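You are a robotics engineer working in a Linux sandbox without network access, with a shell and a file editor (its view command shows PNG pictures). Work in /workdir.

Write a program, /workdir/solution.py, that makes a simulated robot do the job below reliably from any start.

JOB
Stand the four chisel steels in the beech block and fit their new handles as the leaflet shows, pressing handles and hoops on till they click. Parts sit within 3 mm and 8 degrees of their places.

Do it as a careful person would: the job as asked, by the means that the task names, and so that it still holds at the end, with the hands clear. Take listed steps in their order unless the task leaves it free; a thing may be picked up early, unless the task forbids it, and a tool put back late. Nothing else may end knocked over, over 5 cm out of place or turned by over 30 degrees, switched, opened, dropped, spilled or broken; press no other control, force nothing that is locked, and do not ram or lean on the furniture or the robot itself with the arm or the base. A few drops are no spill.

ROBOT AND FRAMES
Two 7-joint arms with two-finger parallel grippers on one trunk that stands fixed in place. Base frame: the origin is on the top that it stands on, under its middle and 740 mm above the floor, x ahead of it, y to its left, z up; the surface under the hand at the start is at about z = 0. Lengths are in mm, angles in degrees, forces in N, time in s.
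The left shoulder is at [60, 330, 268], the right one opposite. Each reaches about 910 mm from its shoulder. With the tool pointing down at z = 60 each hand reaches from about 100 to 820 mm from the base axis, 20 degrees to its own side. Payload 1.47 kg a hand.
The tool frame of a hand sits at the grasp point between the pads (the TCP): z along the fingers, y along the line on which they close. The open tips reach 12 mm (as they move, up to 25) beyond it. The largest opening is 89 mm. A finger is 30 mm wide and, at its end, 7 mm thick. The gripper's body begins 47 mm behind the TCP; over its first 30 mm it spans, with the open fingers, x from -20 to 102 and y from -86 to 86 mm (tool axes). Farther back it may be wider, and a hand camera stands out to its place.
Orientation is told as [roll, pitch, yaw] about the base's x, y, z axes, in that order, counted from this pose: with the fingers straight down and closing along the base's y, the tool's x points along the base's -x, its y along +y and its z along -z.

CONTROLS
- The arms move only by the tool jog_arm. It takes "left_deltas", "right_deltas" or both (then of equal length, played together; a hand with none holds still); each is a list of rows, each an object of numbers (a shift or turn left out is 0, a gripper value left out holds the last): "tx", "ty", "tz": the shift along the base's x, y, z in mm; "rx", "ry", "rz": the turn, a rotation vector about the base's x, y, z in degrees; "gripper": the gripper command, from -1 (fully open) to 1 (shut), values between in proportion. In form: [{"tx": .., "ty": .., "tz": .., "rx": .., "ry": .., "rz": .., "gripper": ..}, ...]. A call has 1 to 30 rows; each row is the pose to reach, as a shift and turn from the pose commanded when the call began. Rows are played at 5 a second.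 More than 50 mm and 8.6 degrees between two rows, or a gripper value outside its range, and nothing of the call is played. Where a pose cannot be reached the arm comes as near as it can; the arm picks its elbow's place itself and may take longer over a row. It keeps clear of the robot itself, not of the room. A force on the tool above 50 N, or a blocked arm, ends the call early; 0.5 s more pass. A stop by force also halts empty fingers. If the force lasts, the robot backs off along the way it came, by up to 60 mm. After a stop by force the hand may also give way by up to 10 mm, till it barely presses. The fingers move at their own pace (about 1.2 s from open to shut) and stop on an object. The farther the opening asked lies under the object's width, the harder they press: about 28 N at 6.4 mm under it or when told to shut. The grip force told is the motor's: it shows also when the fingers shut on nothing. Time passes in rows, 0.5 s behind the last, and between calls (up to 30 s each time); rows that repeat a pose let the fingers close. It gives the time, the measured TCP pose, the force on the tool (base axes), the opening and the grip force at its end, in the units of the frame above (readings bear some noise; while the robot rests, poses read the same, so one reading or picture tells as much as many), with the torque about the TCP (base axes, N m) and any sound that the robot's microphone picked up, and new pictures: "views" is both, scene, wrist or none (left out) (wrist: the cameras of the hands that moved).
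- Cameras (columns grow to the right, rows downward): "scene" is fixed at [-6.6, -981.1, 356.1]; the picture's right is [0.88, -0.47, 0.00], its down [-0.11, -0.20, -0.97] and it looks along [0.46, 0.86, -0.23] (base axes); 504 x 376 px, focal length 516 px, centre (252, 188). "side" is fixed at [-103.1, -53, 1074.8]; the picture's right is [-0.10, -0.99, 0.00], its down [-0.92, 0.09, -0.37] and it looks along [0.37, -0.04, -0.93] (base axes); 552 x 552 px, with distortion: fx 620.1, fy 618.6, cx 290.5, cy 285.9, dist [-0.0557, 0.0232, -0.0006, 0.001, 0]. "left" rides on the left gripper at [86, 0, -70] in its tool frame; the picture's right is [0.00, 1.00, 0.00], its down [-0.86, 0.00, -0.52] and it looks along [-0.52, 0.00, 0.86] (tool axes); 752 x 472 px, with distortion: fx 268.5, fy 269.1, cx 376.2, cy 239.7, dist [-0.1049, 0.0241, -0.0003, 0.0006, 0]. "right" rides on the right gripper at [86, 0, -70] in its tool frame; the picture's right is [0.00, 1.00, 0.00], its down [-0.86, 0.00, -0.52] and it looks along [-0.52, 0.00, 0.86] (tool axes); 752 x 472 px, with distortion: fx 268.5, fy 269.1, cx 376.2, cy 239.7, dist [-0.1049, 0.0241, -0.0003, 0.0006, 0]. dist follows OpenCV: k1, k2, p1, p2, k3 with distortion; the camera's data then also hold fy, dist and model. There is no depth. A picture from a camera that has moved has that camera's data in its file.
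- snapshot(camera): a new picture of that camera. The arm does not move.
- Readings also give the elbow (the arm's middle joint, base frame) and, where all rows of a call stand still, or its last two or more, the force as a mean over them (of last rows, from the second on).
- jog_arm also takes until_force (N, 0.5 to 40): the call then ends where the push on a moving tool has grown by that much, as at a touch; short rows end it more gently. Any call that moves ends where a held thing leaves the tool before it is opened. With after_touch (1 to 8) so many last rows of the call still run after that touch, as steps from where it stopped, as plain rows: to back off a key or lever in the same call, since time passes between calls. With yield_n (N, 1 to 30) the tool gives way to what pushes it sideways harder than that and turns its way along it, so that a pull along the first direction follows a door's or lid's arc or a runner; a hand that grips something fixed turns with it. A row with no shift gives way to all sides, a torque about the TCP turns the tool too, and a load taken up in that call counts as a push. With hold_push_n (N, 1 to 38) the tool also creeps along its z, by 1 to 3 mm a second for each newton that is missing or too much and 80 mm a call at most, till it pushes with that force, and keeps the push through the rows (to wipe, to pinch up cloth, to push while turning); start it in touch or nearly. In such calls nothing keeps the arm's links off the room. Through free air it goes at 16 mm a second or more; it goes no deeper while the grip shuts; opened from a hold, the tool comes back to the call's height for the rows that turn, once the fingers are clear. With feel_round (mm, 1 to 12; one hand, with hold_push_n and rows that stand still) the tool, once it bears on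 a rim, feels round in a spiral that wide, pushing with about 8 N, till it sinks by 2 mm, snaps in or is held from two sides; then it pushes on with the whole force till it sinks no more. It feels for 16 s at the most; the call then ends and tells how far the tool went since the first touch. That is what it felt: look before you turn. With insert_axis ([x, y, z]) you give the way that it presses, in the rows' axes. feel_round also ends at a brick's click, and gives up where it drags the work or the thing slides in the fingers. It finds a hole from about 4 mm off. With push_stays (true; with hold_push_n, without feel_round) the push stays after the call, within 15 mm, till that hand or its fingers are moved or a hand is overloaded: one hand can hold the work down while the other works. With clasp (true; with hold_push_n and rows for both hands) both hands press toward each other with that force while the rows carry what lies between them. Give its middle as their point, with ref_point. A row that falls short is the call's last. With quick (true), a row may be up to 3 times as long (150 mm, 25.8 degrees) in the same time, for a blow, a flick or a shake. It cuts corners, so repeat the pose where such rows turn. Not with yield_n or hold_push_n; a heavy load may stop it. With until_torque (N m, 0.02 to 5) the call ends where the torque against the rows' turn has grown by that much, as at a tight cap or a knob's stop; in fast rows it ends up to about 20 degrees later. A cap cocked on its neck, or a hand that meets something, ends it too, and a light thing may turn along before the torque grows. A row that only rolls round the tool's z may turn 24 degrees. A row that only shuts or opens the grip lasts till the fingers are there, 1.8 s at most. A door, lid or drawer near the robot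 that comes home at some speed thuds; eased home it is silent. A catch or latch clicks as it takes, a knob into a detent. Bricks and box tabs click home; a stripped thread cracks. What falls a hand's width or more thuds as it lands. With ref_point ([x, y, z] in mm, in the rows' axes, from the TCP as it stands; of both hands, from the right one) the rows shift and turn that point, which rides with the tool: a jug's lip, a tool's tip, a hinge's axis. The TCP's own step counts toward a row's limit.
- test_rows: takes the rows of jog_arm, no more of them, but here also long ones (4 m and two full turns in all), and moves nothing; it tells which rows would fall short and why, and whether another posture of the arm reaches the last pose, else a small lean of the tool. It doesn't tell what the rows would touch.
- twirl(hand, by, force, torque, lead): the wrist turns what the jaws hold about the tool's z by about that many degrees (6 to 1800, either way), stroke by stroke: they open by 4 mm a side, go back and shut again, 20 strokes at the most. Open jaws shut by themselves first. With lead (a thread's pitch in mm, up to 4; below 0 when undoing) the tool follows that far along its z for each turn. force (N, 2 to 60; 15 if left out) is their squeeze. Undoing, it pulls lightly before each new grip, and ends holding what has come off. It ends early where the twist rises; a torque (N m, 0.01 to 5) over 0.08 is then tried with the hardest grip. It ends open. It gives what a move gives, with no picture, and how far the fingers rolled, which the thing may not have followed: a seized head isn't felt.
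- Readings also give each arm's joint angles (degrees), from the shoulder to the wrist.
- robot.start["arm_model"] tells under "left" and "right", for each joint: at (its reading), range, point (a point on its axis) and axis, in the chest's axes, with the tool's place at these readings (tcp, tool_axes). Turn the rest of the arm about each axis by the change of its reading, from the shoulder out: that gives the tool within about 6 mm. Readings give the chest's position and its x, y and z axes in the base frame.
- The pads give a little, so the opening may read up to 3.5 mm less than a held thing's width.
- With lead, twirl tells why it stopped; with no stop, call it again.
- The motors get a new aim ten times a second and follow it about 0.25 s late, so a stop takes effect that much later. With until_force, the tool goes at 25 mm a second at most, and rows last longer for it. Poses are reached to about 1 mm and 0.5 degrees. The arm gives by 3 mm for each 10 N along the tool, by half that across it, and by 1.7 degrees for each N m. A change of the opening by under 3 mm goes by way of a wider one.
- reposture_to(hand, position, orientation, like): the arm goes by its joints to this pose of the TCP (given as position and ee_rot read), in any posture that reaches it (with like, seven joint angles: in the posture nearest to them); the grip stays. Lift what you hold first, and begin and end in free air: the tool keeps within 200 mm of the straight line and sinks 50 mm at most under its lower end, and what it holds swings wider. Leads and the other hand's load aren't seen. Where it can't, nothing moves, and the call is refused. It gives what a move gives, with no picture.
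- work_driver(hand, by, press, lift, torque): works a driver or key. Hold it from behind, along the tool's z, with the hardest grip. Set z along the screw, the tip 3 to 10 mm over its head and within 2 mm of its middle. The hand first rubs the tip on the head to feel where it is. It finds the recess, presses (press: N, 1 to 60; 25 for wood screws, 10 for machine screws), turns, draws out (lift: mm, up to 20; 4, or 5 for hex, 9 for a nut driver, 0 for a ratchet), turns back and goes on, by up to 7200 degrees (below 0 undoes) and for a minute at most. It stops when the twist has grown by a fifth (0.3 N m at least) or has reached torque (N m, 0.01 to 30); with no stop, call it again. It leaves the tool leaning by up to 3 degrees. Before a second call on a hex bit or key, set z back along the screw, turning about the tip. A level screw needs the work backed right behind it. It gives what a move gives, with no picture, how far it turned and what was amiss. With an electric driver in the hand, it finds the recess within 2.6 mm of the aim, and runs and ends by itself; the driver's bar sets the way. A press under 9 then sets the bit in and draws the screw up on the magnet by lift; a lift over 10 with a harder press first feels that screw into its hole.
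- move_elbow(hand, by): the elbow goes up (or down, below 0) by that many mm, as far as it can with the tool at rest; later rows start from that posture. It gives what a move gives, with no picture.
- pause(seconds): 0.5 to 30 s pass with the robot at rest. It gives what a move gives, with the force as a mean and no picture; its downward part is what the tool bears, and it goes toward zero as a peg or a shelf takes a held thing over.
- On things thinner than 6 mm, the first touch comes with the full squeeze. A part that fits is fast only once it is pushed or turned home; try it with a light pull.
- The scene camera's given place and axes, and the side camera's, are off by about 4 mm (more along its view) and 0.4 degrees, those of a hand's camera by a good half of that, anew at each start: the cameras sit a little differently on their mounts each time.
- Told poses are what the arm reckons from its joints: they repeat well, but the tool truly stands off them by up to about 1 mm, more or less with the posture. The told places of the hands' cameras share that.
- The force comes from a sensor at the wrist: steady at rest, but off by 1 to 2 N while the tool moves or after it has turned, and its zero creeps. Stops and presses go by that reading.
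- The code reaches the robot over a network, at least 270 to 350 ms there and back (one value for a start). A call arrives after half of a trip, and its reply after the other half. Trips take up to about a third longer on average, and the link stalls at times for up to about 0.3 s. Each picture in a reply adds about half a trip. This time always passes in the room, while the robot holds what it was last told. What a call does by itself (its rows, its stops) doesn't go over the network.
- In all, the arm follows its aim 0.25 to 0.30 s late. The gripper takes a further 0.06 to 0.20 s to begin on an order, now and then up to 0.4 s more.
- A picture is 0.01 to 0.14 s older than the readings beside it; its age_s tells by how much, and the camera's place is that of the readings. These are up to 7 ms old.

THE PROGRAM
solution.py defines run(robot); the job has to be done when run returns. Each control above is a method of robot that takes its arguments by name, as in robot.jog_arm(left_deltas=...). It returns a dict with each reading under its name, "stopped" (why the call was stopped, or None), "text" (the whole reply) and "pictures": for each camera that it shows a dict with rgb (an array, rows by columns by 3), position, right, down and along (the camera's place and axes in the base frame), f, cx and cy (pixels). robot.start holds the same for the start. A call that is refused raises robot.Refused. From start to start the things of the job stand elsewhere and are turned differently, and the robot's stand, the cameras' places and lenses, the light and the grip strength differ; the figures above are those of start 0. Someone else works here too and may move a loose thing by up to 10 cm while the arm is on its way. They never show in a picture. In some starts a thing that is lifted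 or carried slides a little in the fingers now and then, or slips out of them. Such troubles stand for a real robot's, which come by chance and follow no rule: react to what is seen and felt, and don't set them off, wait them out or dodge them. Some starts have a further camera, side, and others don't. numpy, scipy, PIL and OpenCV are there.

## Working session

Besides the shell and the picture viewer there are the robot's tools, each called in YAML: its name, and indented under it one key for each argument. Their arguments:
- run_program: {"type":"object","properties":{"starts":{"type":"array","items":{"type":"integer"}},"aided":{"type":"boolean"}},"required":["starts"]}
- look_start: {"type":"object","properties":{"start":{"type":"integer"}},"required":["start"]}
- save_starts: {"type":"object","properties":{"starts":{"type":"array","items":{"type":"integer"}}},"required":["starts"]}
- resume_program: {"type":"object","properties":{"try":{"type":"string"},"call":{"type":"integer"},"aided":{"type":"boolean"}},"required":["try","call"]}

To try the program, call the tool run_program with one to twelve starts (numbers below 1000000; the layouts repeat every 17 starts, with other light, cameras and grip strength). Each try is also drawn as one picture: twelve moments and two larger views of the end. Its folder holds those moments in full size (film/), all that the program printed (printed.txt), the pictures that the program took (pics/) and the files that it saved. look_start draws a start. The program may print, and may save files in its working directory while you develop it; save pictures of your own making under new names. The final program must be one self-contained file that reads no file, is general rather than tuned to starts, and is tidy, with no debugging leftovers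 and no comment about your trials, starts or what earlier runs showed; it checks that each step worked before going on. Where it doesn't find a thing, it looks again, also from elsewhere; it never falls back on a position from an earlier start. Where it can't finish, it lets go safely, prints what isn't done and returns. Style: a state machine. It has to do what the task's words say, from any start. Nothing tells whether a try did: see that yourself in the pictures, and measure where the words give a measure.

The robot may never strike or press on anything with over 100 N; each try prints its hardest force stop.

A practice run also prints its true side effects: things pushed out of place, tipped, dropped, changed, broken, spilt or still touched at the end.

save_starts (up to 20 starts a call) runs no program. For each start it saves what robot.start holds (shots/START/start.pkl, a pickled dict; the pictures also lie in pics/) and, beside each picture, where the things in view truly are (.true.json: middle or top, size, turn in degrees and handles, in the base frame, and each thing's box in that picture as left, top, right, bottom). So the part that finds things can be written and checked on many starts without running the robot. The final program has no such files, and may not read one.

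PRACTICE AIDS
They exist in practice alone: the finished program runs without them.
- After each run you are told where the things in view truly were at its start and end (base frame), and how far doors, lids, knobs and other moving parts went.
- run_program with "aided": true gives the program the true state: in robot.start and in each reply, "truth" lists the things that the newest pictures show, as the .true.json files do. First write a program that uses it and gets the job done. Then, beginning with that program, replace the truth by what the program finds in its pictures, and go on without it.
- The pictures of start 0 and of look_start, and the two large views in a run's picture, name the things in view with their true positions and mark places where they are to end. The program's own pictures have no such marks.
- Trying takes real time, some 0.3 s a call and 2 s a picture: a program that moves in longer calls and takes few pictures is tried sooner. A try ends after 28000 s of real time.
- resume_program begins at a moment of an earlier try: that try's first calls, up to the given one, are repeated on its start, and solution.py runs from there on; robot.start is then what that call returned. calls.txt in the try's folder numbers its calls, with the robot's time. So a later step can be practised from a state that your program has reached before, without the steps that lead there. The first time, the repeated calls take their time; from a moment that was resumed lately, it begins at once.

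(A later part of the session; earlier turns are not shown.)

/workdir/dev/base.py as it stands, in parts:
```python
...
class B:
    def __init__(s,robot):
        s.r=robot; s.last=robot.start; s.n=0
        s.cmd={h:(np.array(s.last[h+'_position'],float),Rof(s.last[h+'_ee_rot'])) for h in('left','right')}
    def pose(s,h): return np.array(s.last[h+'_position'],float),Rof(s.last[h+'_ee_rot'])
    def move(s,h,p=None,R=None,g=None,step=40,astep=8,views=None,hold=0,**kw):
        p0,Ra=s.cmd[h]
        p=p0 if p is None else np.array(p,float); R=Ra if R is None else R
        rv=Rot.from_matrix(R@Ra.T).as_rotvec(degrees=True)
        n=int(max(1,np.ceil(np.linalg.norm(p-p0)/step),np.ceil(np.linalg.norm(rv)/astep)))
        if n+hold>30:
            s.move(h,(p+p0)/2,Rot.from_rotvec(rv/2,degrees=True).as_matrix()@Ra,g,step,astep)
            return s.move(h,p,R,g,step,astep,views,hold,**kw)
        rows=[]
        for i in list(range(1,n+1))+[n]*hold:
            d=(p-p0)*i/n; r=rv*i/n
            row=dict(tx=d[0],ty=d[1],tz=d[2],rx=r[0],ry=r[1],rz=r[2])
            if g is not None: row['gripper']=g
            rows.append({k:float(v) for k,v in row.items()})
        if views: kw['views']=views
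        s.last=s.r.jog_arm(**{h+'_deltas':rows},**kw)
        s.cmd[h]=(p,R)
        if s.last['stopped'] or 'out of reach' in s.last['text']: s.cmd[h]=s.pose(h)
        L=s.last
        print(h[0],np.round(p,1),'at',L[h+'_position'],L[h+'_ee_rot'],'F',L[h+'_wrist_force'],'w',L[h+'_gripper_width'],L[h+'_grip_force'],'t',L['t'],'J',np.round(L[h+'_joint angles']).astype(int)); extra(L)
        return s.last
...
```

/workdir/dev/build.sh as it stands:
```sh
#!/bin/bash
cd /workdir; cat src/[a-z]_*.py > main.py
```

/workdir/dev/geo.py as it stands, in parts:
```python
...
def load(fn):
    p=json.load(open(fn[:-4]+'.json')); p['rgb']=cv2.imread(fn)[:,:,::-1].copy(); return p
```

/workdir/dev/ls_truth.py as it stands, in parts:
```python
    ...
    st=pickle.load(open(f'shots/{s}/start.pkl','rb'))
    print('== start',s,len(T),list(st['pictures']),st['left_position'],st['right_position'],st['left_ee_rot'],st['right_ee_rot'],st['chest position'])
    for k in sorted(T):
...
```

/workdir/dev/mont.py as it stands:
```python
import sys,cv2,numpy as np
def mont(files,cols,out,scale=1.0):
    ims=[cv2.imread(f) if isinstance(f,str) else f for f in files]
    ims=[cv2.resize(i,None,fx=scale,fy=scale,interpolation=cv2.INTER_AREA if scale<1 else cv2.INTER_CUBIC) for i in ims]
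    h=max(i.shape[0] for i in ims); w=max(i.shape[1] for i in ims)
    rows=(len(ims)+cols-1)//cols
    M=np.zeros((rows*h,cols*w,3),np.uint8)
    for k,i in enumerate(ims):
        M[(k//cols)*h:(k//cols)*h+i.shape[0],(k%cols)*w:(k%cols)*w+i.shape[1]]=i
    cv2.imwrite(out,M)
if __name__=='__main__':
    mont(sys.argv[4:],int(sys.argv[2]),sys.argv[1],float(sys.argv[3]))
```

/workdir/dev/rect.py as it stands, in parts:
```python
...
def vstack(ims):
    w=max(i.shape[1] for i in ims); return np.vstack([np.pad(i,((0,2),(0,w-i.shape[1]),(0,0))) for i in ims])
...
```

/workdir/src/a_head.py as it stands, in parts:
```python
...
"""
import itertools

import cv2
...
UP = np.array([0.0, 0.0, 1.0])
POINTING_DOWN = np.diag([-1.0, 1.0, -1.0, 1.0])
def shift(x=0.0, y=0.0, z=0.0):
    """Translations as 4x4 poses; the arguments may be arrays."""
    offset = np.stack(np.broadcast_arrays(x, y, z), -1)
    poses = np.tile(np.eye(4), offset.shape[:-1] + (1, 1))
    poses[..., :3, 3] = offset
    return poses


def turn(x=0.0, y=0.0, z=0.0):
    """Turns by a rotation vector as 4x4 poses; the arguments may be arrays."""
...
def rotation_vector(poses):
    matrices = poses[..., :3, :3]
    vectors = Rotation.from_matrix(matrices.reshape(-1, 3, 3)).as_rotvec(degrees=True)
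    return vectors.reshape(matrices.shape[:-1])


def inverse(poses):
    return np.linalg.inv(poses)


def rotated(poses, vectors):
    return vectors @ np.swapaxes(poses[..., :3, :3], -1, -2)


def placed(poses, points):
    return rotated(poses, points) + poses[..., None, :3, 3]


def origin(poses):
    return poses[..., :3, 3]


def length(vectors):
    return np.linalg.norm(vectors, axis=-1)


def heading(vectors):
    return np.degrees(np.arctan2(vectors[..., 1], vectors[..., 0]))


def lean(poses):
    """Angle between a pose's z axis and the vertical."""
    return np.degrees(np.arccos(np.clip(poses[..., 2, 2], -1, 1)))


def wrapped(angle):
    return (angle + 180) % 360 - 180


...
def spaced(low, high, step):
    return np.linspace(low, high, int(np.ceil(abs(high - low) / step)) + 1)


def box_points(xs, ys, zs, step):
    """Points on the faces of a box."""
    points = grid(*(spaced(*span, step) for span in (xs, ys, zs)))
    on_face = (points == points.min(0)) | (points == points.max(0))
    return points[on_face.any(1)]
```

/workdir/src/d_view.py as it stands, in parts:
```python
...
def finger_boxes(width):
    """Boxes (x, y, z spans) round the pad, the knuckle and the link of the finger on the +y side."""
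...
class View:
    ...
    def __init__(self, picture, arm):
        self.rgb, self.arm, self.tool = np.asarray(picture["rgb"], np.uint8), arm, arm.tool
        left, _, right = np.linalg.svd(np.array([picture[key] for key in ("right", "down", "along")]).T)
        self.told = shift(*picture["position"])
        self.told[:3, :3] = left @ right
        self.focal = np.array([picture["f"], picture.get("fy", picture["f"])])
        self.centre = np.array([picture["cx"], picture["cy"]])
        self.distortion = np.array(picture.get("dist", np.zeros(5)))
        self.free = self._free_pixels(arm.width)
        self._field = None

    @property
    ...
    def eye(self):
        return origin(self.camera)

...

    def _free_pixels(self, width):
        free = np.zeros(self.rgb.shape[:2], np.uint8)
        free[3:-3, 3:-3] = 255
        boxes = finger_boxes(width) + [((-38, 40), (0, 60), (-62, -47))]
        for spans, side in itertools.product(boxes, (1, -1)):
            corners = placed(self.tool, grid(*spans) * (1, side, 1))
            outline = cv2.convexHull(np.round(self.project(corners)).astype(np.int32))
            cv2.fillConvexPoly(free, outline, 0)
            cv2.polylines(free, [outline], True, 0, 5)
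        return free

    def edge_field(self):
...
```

View /tmp/a.png

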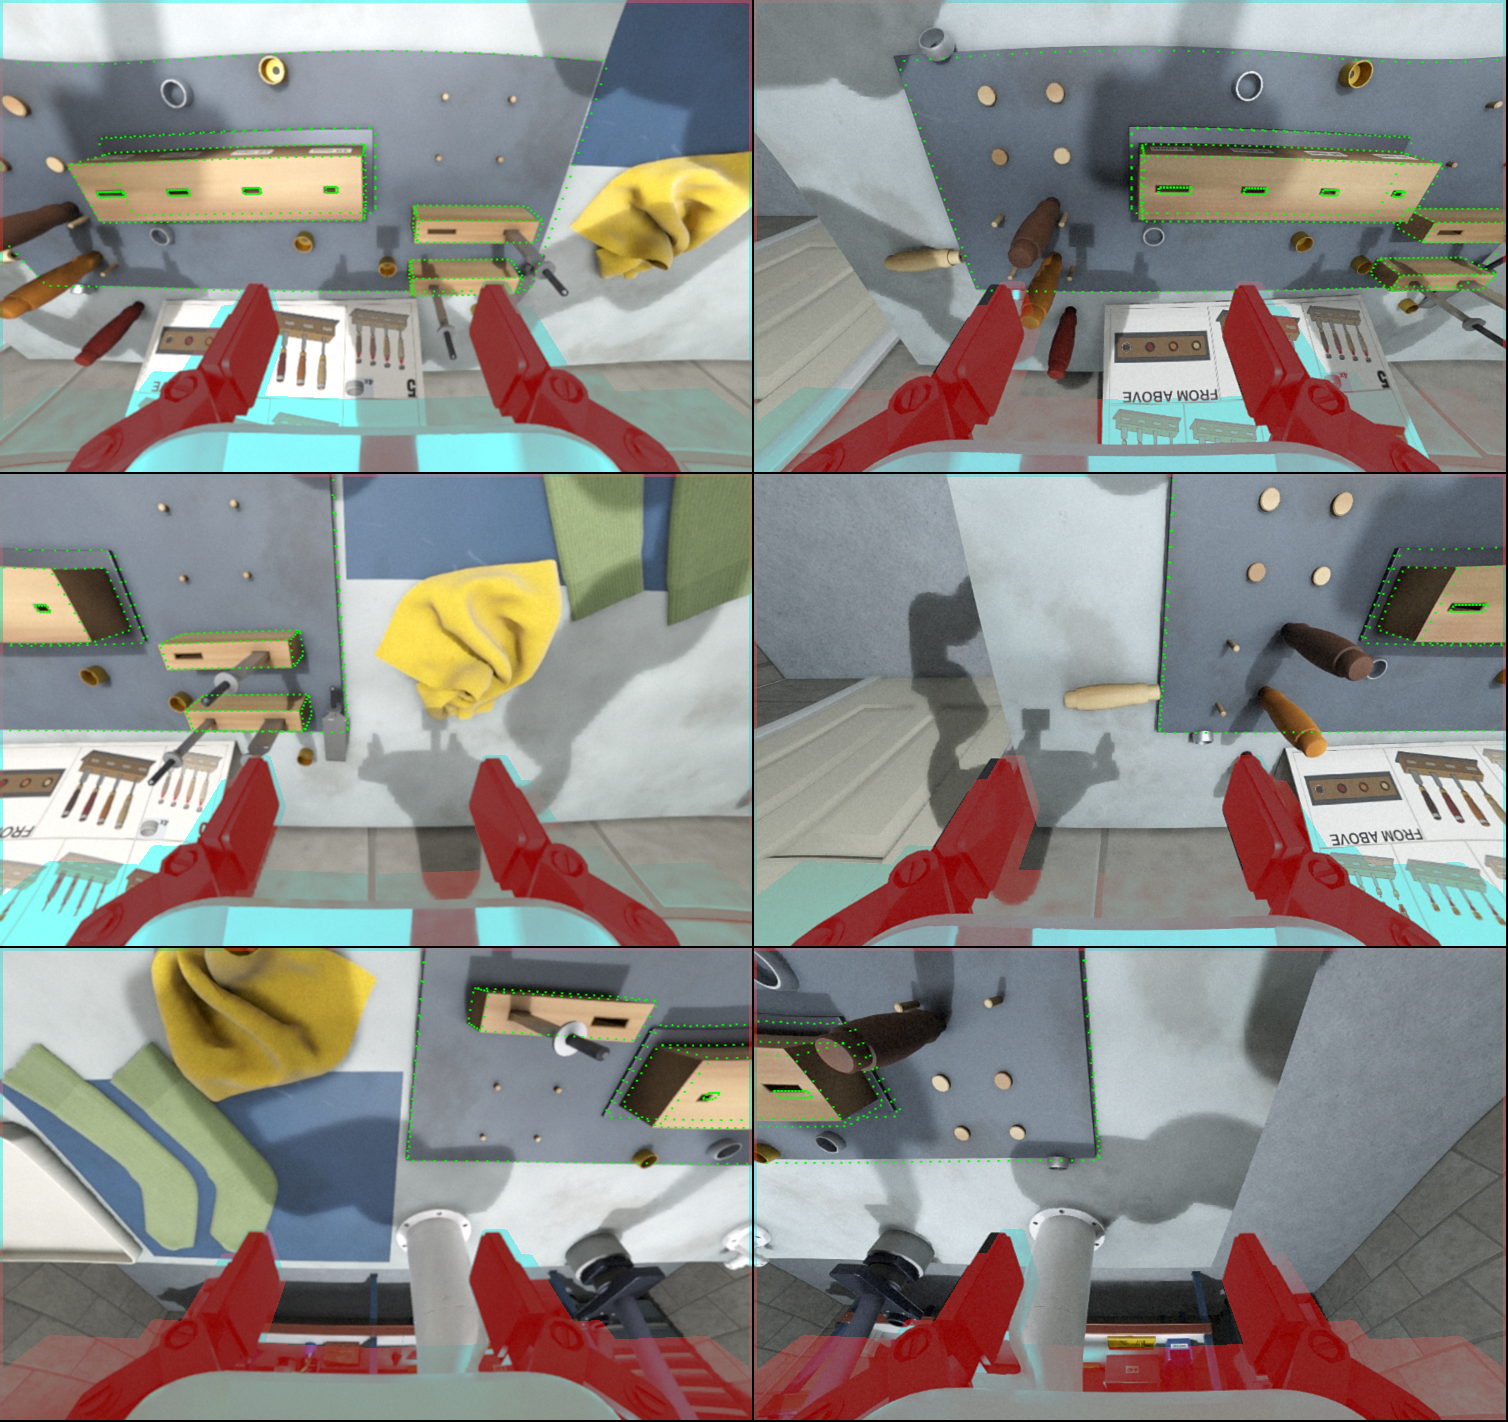

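```bash
cd /workdir/src; cat > e_arm.py <<'E'

# ---------------------------------------------------------------- arms

class Setback(Exception):
    """A step did not go as planned."""


def ball(radius):
    """Points on the lower half of a sphere."""
    rings = [rotated(turn(z=spaced(0, 360, 45)[:-1]) @ turn(y=polar), UP) for polar in (90, 135)]
    return radius * np.vstack(rings + [-UP])


@functools.cache
def hand_points(width):
    """Points (tool frame) on the pads, on the knuckles and on the body of the hand."""
    boxes = finger_boxes(width)
    pads = np.vstack([box_points(*spans, 5) for spans in boxes[:2]])
    knuckles = np.vstack([box_points(*spans, 11) for spans in boxes[2:]])
    body = np.vstack([box_points((-21, 38), (-58, 58), (-77, -47), 20),
                      box_points((-38, 40), (-55, 55), (-150, -77), 20),
                      box_points((38, 104), (-24, 24), (-105, -55), 17),
                      box_points((38, 80), (-15, 15), (-150, -105), 20)])
    return np.vstack([pads, pads * (1, -1, 1)]), np.vstack([knuckles, knuckles * (1, -1, 1)]), body


class Arm:
    """One arm: its latest readings, its kinematics and how its camera truly sits."""

    def __init__(self, name, start):
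        self.name, self.side = name, 1 if name == "left" else -1
        model = start["arm_model"][name]
        chest = shift(*start["chest position"])
        chest[:3, :3] = np.transpose(start["chest axes"])
        self.pivots = placed(chest, np.array(model["point"]))
        self.axes = rotated(chest, np.array(model["axis"]))
        self.axes /= length(self.axes)[:, None]
        self.twists = np.zeros((7, 4, 4))
        self.twists[:, :3, :3] = np.cross(np.eye(3), self.axes[:, None])
        self.twists[:, :3, 3] = np.cross(self.pivots, self.axes)
        self.modelled_at = np.array(model["at"])
        self.limits = np.array(model["range"]).T + [[3], [-3]]
        self.limits[0, 3] = 42
        self.shoulder = self.pivots[0]
        self.mount = np.eye(4)
        self.read(start)
        self.modelled_tool = self.tool

    def read(self, reply):
        self.tool = shift(*reply[self.name + "_position"])
        self.tool[:3, :3] = Rotation.from_euler("xyz", reply[self.name + "_ee_rot"], degrees=True).as_matrix()
        self.tool = self.tool @ POINTING_DOWN
        self.joints = np.array(reply[self.name + "_joint angles"])
        self.width = reply[self.name + "_gripper_width"]

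    def forward(self, joints):
        """Tool poses, joint pivots and joint axes for rows of joint angles."""
        angles = np.radians(joints - self.modelled_at)[..., None, None]
        links = np.eye(4) + np.sin(angles) * self.twists + (1 - np.cos(angles)) * (self.twists @ self.twists)
        for k in range(1, 7):
            links[:, k] = links[:, k - 1] @ links[:, k]
        pivots = placed(links, self.pivots[:, None])[:, :, 0]
        return links[:, 6] @ self.modelled_tool, pivots, rotated(links, self.axes[:, None])[:, :, 0]

    def polar(self, tools, last_joint=0.0):
        """Bearing and distance from the shoulder, height, lean (2) and spin of tool poses."""
        offset = origin(tools) - self.shoulder
        bearing = heading(offset)
        local = turn(z=-bearing) @ tools @ POINTING_DOWN
        swing = np.cross(UP, local[..., :3, 2])
        swing *= (lean(local) / np.maximum(length(swing), 1e-9))[..., None]
        spin = heading((turn(-swing[..., 0], -swing[..., 1]) @ local)[..., :3, 0])
        natural = self.side * (last_joint + 180)
        return np.stack([bearing, length(offset[..., :2]), origin(tools)[..., 2],
                         swing[..., 0], swing[..., 1], natural + wrapped(spin - natural)], -1)

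    def tools_at(self, polar):
        bearing, distance, height, swing_x, swing_y, spin = polar.T
        return (shift(*self.shoulder[:2]) @ turn(z=bearing) @ shift(distance, 0, height)
                @ turn(swing_x, swing_y) @ turn(z=spin) @ POINTING_DOWN)

    def postures(self, tools, last_joint=0.0):
        """Joint angles for tool poses, and their strain: 0 when easy, infinite when out of reach."""
        polar = self.polar(tools, last_joint)
        joints = np.tile([0.0, -20, 0, 120, 0, 70, 0], (len(tools), 1))
        joints[:, 0], joints[:, 6] = -self.side * polar[:, 0], self.side * polar[:, 5] - 180
        mobility = np.array([1, 1, 0.3, 1, 1, 1, 1])
        free = np.ones(joints.shape)
        for _ in range(22):
            reached, pivots, axes = self.forward(joints)
            error = np.c_[(origin(tools) - origin(reached)) / 300,
                          np.radians(rotation_vector(tools @ np.swapaxes(reached, 1, 2) * np.eye(4)[3:].T
                                                     + tools[:, :, :3] @ np.swapaxes(reached[:, :, :3], 1, 2)))]
            jacobian = np.concatenate([np.cross(axes, origin(reached)[:, None] - pivots) / 300, axes], 2)
            weighted = jacobian * (mobility * free)[..., None]
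            pull = np.linalg.solve(np.swapaxes(jacobian, 1, 2) @ weighted + 2e-3 * np.eye(6), error[..., None])
            step = np.degrees(weighted @ pull)[..., 0]
            wanted = joints + step / np.maximum(1, np.abs(step).max(1, keepdims=True) / 25)
            joints = np.clip(wanted, *self.limits)
            free = np.where(wanted == joints, 1, 0.01)
        margin = np.minimum(joints - self.limits[0], self.limits[1] - joints)
        strain = (np.maximum(0, 1 - margin / 22) ** 2).sum(1) * 3 + (joints[:, 2] / 70) ** 2
        strain += 2 * np.maximum(0, 1 - np.abs(joints[:, 5]) / 25)
        return joints, np.where(length(error) < 0.01, strain, np.inf)

    def link_points(self, joints):
        """Points under the forearm and the wrist."""
        tools, pivots, axes = self.forward(joints)
        elbow, wrist, back = pivots[:, 3], pivots[:, 5], -tools[:, :3, 2]
        centres = [elbow + t * (wrist - elbow) for t in (0.25, 0.45, 0.65, 0.85)]
        centres += [wrist + 30 * axes[:, 5], wrist - 30 * axes[:, 5]]
        centres += [origin(tools) + distance * back for distance in (185, 247)]
        return (np.stack(centres, 1)[:, :, None] + ball(52)).reshape(len(joints), -1, 3)

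E
python3 - <<'E'
import re
p='/workdir/src/e_arm.py'; s=open(p).read()
s=s.replace("""                          np.radians(rotation_vector(tools @ np.swapaxes(reached, 1, 2) * np.eye(4)[3:].T
                                                     + tools[:, :, :3] @ np.swapaxes(reached[:, :, :3], 1, 2)))]""","""                          np.radians(rotation_vector(tools @ inverse(reached)))]""")
open(p,'w').write(s)
p='/workdir/src/a_head.py'; s=open(p).read()
s=s.replace("import itertools\n","import functools\nimport itertools\n")
open(p,'w').write(s)
p='/workdir/src/d_view.py'; s=open(p).read()
s=s.replace("""        self.free = self._free_pixels(arm.width)
        self._field = None
""","""        self.width = arm.width
        self.mask_gripper()
        self._field = None
""").replace("""    def _free_pixels(self, width):
        free = np.zeros(self.rgb.shape[:2], np.uint8)
        free[3:-3, 3:-3] = 255
        boxes = finger_boxes(width) + [((-38, 40), (0, 60), (-62, -47))]""","""    def mask_gripper(self):
        self.free = np.zeros(self.rgb.shape[:2], np.uint8)
        self.free[3:-3, 3:-3] = 255
        boxes = finger_boxes(self.width) + [((-38, 40), (0, 55), (-62, -50))]""").replace("""            cv2.fillConvexPoly(free, outline, 0)
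            cv2.polylines(free, [outline], True, 0, 5)
        return free
""","""            cv2.fillConvexPoly(self.free, outline, 0)
            cv2.polylines(self.free, [outline], True, 0, 4)
""")
open(p,'w').write(s)
E
/workdir/dev/build.sh; cd /workdir; cat > /tmp/t.py <<'E'
import sys; sys.path.insert(0,'/workdir/dev')
from off import *
st=pickle.load(open('/workdir/shots/19/start.pkl','rb'))
A={h:Arm(h,st) for h in('left','right')}
def tool(p,tilt,yaw): return shift(*p)@turn(z=yaw)@turn(y=-tilt)@POINTING_DOWN
for h,q in (('left',[56,4,-36,110,3,67,-162]),('right',[82,-21,-86,114,-22,69,-175]),('left',[11,-36,17,144,16,85,21])):
    T=A[h].forward(np.array([q],float))[0][0]; print(origin(T),A[h].polar(T,q[6]))
P=[(330,160,240,0,0),(520,160,250,0,0),(520,430,240,0,0),(390,430,240,0,0),(220,590,240,0,90),(320,430,240,10,180),(250,170,240,15,180),(25,441,30,0,290),(25,441,30,26,290),(90,209,30,26,100),(90,209,30,15,100),(182,341,30,26,180),(182,341,30,15,180),(182,341,30,0,180),(182,341,200,0,180),(335,-267,280,0,0)]
for h in A:
    s=A[h].side
    T=np.array([tool((x,y*s,z),t,yaw*s) for x,y,z,t,yaw in P]); t0=time.time(); q,c=A[h].postures(T); print(time.time()-t0)
    for p,a,b in zip(P,q,c): print(h,p,a.round(),round(b,2))
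t0=time.time(); A['left'].postures(np.tile(T,(20,1,1))); print(time.time()-t0)
print([len(x) for x in hand_points(30)])
E
python3 /tmp/t.py
```

```text
[516.45 153.13 246.52] [-21.17 489.49 246.52  -0.45   0.18  20.28]
[ 520.61 -431.14  240.97] [-12.37 471.56 240.97   0.45   0.03  11.86]
[252.49 172.28 238.99] [-39.31 248.79 238.99  -9.53  11.53 219.99]
0.005077838897705078
left (330, 160, 240, 0, 0) [  32.  -30.    0.  143.   -0.   67. -148.] 0.0
left (520, 160, 250, 0, 0) [  20.    3.    0.  110.   -0.   67. -160.] 0.58
left (520, 430, 240, 0, 0) [-12.  -0.   0. 115.  -0.  65. 168.] 1.96
left (390, 430, 240, 0, 0) [-17. -25.   0. 139.  -0.  66. 163.] 1.08
left (220, 590, 240, 0, 90) [ -58.  -33.    0.  145.   -0.   68. -148.] 0.0
left (320, 430, 240, 10, 180) [-20. -30.   1. 142.  -3.  78. -18.] 0.0
left (250, 170, 240, 15, 180) [ 36. -35.  -3. 145.   7.  83.  32.] 0.0
left (25, 441, 30, 0, 290) [-106.  -96.   95.  178.   89.  100.  -11.] inf
left (25, 441, 30, 26, 290) [-108.  -23.   -1.  176.    1.   52.    1.] 2.6
left (90, 209, 30, 26, 100) [ 77. -20.   1. 175.  -1.  51.  -2.] 2.23
left (90, 209, 30, 15, 100) [ 86. -36. -14. 178. -13.  50.   5.] inf
left (182, 341, 30, 26, 180) [ -4. -21.   1. 175.  -1.  52.  -2.] 2.32
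left (182, 341, 30, 15, 180) [ 11. -39. -25. 178. -21.  51.  10.] inf
left (182, 341, 30, 0, 180) [ -16. -105.   94.  178.   89.  107.  -29.] inf
left (182, 341, 200, 0, 180) [ -5. -86.  -0. 171.   0.  95.  -5.] 1.43
left (335, -267, 280, 0, 0) [  65.   44.   -0.   46.    0.   91. -115.] 2.12
0.00531005859375
right (330, 160, 240, 0, 0) [  32.  -30.   -0.  143.    0.   67. -148.] 0.0
right (520, 160, 250, 0, 0) [  20.    3.   -0.  110.    0.   67. -160.] 0.59
right (520, 430, 240, 0, 0) [-12.  -0.  -0. 115.   0.  65. 168.] 1.94
right (390, 430, 240, 0, 0) [-17. -25.  -0. 139.   0.  66. 163.] 1.06
right (220, 590, 240, 0, 90) [ -58.  -33.   -0.  145.    0.   68. -148.] 0.0
right (320, 430, 240, 10, 180) [-20. -30.   1. 142.  -3.  78. -18.] 0.0
right (250, 170, 240, 15, 180) [ 36. -34.  -3. 144.   7.  83.  32.] 0.0
right (25, 441, 30, 0, 290) [-107. -100.   98.  178.   92.  104.  -12.] inf
right (25, 441, 30, 26, 290) [-108.  -23.   -0.  176.    1.   52.    1.] 2.6
right (90, 209, 30, 26, 100) [ 77. -20.   1. 175.  -1.  51.  -2.] 2.21
right (90, 209, 30, 15, 100) [ 87. -36. -15. 178. -14.  50.   6.] inf
right (182, 341, 30, 26, 180) [ -4. -21.   1. 175.  -1.  52.  -2.] 2.32
right (182, 341, 30, 15, 180) [ 12. -39. -26. 178. -22.  52.  10.] inf
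right (182, 341, 30, 0, 180) [ -17. -104.   95.  178.   90.  106.  -29.] inf
right (182, 341, 200, 0, 180) [ -5. -86.   0. 171.  -0.  95.  -5.] 1.43
right (335, -267, 280, 0, 0) [  65.   44.   -0.   46.    0.   91. -115.] 2.08
0.026241779327392578
[440, 352, 316]
```

```bash
cd /workdir; ls; ls src dev; wc -l src/*; cat dev/build.sh
```

```text
dev
main.py
pics
runs
shots
solution.py
src
start0
dev:
__pycache__
base.py
build.sh
geo.py
ls_truth.py
mont.py
off.py
rect.py

src:
a_head.py
b_shapes.py
c_dims.py
d_view.py
e_arm.py
   90 src/a_head.py
  134 src/b_shapes.py
   32 src/c_dims.py
  167 src/d_view.py
  113 src/e_arm.py
  536 total
#!/bin/bash
cd /workdir; cat src/[a-z]_*.py > main.py
```

```bash
cd /workdir; cat src/a_head.py src/b_shapes.py src/c_dims.py
```

```text
"""Stand four chisel steels in the beech block and fit their ferrules, handles and hoops.

Things are found by matching edge models to the pictures of the two wrist cameras.
Grasps and paths are planned over a height map of the bench, and a state machine
(class Job) moves one part at a time.  Lengths are in mm, angles in degrees.
"""
import functools
import itertools

import cv2
import numpy as np
from scipy.spatial.transform import Rotation

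# ---------------------------------------------------------------- poses

UP = np.array([0.0, 0.0, 1.0])
POINTING_DOWN = np.diag([-1.0, 1.0, -1.0, 1.0])


def shift(x=0.0, y=0.0, z=0.0):
    """Translations as 4x4 poses; the arguments may be arrays."""
    offset = np.stack(np.broadcast_arrays(x, y, z), -1)
    poses = np.tile(np.eye(4), offset.shape[:-1] + (1, 1))
    poses[..., :3, 3] = offset
    return poses


def turn(x=0.0, y=0.0, z=0.0):
    """Turns by a rotation vector as 4x4 poses; the arguments may be arrays."""
    vector = np.stack(np.broadcast_arrays(x, y, z), -1)
    poses = np.tile(np.eye(4), vector.shape[:-1] + (1, 1))
    matrices = Rotation.from_rotvec(vector.reshape(-1, 3), degrees=True).as_matrix()
    poses[..., :3, :3] = matrices.reshape(vector.shape[:-1] + (3, 3))
    return poses


def rotation_vector(poses):
    matrices = poses[..., :3, :3]
    vectors = Rotation.from_matrix(matrices.reshape(-1, 3, 3)).as_rotvec(degrees=True)
    return vectors.reshape(matrices.shape[:-1])


def inverse(poses):
    return np.linalg.inv(poses)


def rotated(poses, vectors):
    return vectors @ np.swapaxes(poses[..., :3, :3], -1, -2)


def placed(poses, points):
    return rotated(poses, points) + poses[..., None, :3, 3]


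def origin(poses):
    return poses[..., :3, 3]


def length(vectors):
    return np.linalg.norm(vectors, axis=-1)


def heading(vectors):
    return np.degrees(np.arctan2(vectors[..., 1], vectors[..., 0]))


def lean(poses):
    """Angle between a pose's z axis and the vertical."""
    return np.degrees(np.arccos(np.clip(poses[..., 2, 2], -1, 1)))


def wrapped(angle):
    return (angle + 180) % 360 - 180


def grid(*axes):
    """All combinations of the given values, one a row."""
    return np.array(list(itertools.product(*axes)), float)


def spaced(low, high, step):
    return np.linspace(low, high, int(np.ceil(abs(high - low) / step)) + 1)


def box_points(xs, ys, zs, step):
    """Points on the faces of a box."""
    points = grid(*(spaced(*span, step) for span in (xs, ys, zs)))
    on_face = (points == points.min(0)) | (points == points.max(0))
    return points[on_face.any(1)]


# ---------------------------------------------------------------- shapes

class Turned:
    """Edges of a body of revolution about z: its rims and its outline.

    profile: (radius, height) corners, running up the outside and down the inside.
    rims: {index of a corner: how plainly its rim shows}.
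    """

    def __init__(self, profile, rims, step):
        self.profile = np.array(profile, float)
        rows = []
        for index, weight in rims.items():
            radius, height = self.profile[index]
            count = 2 * max(4, round(np.pi * radius / step))
            rows += [(radius, height, 0, 2 * np.pi * (k + 0.5) / count, 0,
                      weight * 2 * np.pi * radius / count) for k in range(count)]
        for (r0, h0), (r1, h1) in zip(self.profile, self.profile[1:]):
            if h1 - h0 > 1.5:
                count = max(1, round((h1 - h0) / step))
                rows += [(r0 + (r1 - r0) * t, h0 + (h1 - h0) * t, (r1 - r0) / (h1 - h0), 0, side,
                          (h1 - h0) / count)
                         for t in (np.arange(count) + 0.5) / count for side in (-1, 1)]
        self.radius, self.height, self.slope, self.angle, self.side, self.weight = np.array(rows).T
        self.shows = self._visibility()

    def _locate(self, off_axis, above):
        cosine = (self.radius + self.slope * above) / np.maximum(off_axis, 1e-6)
        angle = np.where(self.side == 0, self.angle, self.side * np.arccos(np.clip(cosine, -1, 1)))
        return angle, (self.side == 0) | (np.abs(cosine) < 0.95)

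    def _visibility(self):
        """Whether the body hides each sample, for lines of sight 0, 3, .. 180 degrees off z."""
        size = self.profile.max() + 15
        solid = np.zeros((int(10 * size) + 40,) * 2, np.uint8)
        cv2.fillPoly(solid, [np.round(10 * self.profile + 20).astype(np.int32)], 1)
        solid[:, :20] = solid[:, 20:21]
        solid = cv2.erode(solid, np.ones((5, 5), np.uint8))
        reach = np.geomspace(0.5, size, 90)[:, None]
        table = []
        for polar in np.radians(np.arange(0, 181, 3)):
            angle, _ = self._locate(1e4 * np.sin(polar), 1e4 * np.cos(polar))
            radius = np.hypot(self.radius * np.cos(angle) + reach * np.sin(polar),
                              self.radius * np.sin(angle))
            cells = 10 * np.array([self.height + reach * np.cos(polar), radius]) + 20
            table.append(~solid[tuple(np.clip(cells, 0, len(solid) - 1).astype(int))].any(0))
        return np.array(table)

    def edges(self, eyes):
        off_axis, above = length(eyes[:, :2])[:, None], eyes[:, 2:] - self.height
        angle, exists = self._locate(off_axis, above)
        polar = np.degrees(np.arctan2(np.abs(off_axis - self.radius * np.cos(angle)), above))
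        shows = exists & self.shows[np.round(polar / 3).astype(int), np.arange(len(self.radius))]
        angle = angle + np.radians(heading(eyes))[:, None]
        cos, sin, one = np.cos(angle), np.sin(angle), np.ones_like(angle)
        points = np.stack([self.radius * cos, self.radius * sin, self.height * one], -1)
        along = np.where(self.side[:, None] == 0, np.stack([-sin, cos, 0 * one], -1),
                         np.stack([self.slope * cos, self.slope * sin, one], -1))
        return points, along * (self.weight * shows)[..., None]

    def surface(self):
        rings = []
        for low, high in zip(self.profile, np.roll(self.profile, -1, 0)):
            for t in spaced(0, 1, 2 / max(length(high - low), 2))[:-1]:
                radius, height = low + t * (high - low)
                angle = np.linspace(0, 2 * np.pi, 4 * int(radius) + 4, endpoint=False)
                rings.append(np.c_[radius * np.cos(angle), radius * np.sin(angle), 0 * angle + height])
        return np.vstack(rings)


class Faceted:
    """Edges of a convex solid given by two matching polygons, its lower and its upper face.

    creases: how plainly an edge between two visible faces shows.
    """

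    def __init__(self, lower, upper, step, creases=1.0):
        self.lower, self.upper = np.array(lower, float), np.array(upper, float)
        self.creases = creases
        centre = (self.lower + self.upper).mean(0) / 2

        def outward(a, b, c):
            normal = np.cross(b - a, c - a)
            return normal * np.sign(normal @ (a - centre))

        count = len(self.lower)
        sides = [outward(self.lower[k], self.lower[(k + 1) % count], self.upper[k]) for k in range(count)]
        lines = [(self.lower[k], self.upper[k], sides[k - 1], sides[k]) for k in range(count)]
        for face in (self.lower, self.upper):
            lines += [(face[k], face[(k + 1) % count], outward(*face[:3]), sides[k]) for k in range(count)]
        rows = []
        for a, b, first, second in lines:
            count = round(length(b - a) / step)
            rows += [(a + (b - a) * (k + 0.5) / count, (b - a) / count, first, second) for k in range(count)]
        self.points, self.along, self.first, self.second = np.swapaxes(rows, 0, 1)

    def edges(self, eyes):
        sight = eyes[:, None] - self.points
        facing = sum(((sight * normal).sum(-1) > 0).astype(int) for normal in (self.first, self.second))
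        weight = np.array([0.0, 1.0, self.creases])[facing]
        return np.broadcast_to(self.points, sight.shape), self.along * weight[..., None]

    def surface(self):
        points = []
        for face in (self.lower, self.upper):
            middle = face.mean(0)
            for a, b in zip(face, np.roll(face, -1, 0)):
                rim = a + np.outer(spaced(0, 1, 1.4 / length(b - a)), b - a)
                steps = spaced(0, 1, 1.4 / length(np.cross(middle - a, b - a)) * length(b - a))
                points.append((rim + steps[:, None, None] * (middle - rim)).reshape(-1, 3))
        return np.vstack(points)


def box(xs, ys, zs, step):
    corners = [(xs[0], ys[0]), (xs[1], ys[0]), (xs[1], ys[1]), (xs[0], ys[1])]
    return Faceted(*([(x, y, z) for x, y in corners] for z in zs), step)


class Shape:
    """A rigid thing made of pieces, each lifted along z by some amount."""

    def __init__(self, *pieces):
        self.pieces = [piece if isinstance(piece, tuple) else (piece, 0.0) for piece in pieces]

    def edges(self, eyes):
        """Edge points and their weighted directions, seen from eyes given in the shape's frame."""
        parts = [piece.edges(eyes - lift * UP) for piece, lift in self.pieces]
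        points = [part[0] + lift * UP for part, (_, lift) in zip(parts, self.pieces)]
        return np.concatenate(points, 1), np.concatenate([part[1] for part in parts], 1)

    def surface(self):
        return np.vstack([piece.surface() + lift * UP for piece, lift in self.pieces])


BOARD_TOP, BLOCK_TOP, RACK_TOP = 12.0, 70.0, 52.0
BLADE_WIDTHS = (10, 16, 22, 30)
SLOT_Y = (117, 39, -39, -117)
RACK_SLOTS = ((135, 235), (55, 315), (135, 315), (55, 235))


def slot(y, width):
    return box((-3, 3), (y - width / 2 - 0.6, y + width / 2 + 0.6), (BLOCK_TOP - 1.1, BLOCK_TOP - 1), 3)


BLOCK = Shape(box((-32, 32), (-147, 147), (18, BLOCK_TOP), 8), box((-48, 48), (-158, 158), (12, 18), 12),
              *map(slot, SLOT_Y, BLADE_WIDTHS))
BOARD = Shape(box((-118, 178), (-390, 390), (0, BOARD_TOP), 14),
              box((41, 69), (205, 345), (BOARD_TOP, RACK_TOP), 8),
              box((121, 149), (205, 345), (BOARD_TOP, RACK_TOP), 8))

HANDLE = Turned([(0, 0), (9.4, 0), (9.4, 13.5), (11.7, 13.5), (13.6, 23.5), (12.7, 31), (14.2, 44.5),
                 (15.3, 55), (16, 68), (15.7, 80), (15, 90), (13.9, 100), (11.4, 100), (11.4, 113),
                 (10, 114.5), (0, 114.5)], {1: 1, 3: 0.5, 11: 1, 14: 1}, 4)
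HOOP = Turned([(12.8, 0), (13.8, 0), (13.8, 9.5), (12.8, 12.5), (11.4, 12.5), (11.4, 1.5)],
              {1: 1, 3: 1, 4: 1, 5: 0.5}, 3.5)
FERRULE = Turned([(3.9, 0), (11.5, 0), (11.5, 16), (9.9, 16), (9.9, 2), (3.9, 2)],
                 {1: 1, 2: 1, 3: 1, 4: 0.5, 5: 1}, 3)
SHANK = Turned([(0, 104), (4.5, 104), (9.5, 108.5), (9.5, 112), (3.45, 112), (3.45, 141.5), (1.5, 144),
                (0, 144)], {2: 0.7, 3: 1, 5: 0.5}, 3)


def blade(width):
    outline = [(-width / 2, 0), (width / 2, 0), (width / 2, 91), (4.5, 104), (-4.5, 104), (-width / 2, 91)]
    return Faceted([(-2.5, y, z or 11) for y, z in outline], [(2.5, y, z) for y, z in outline], 4, creases=0.3)
```

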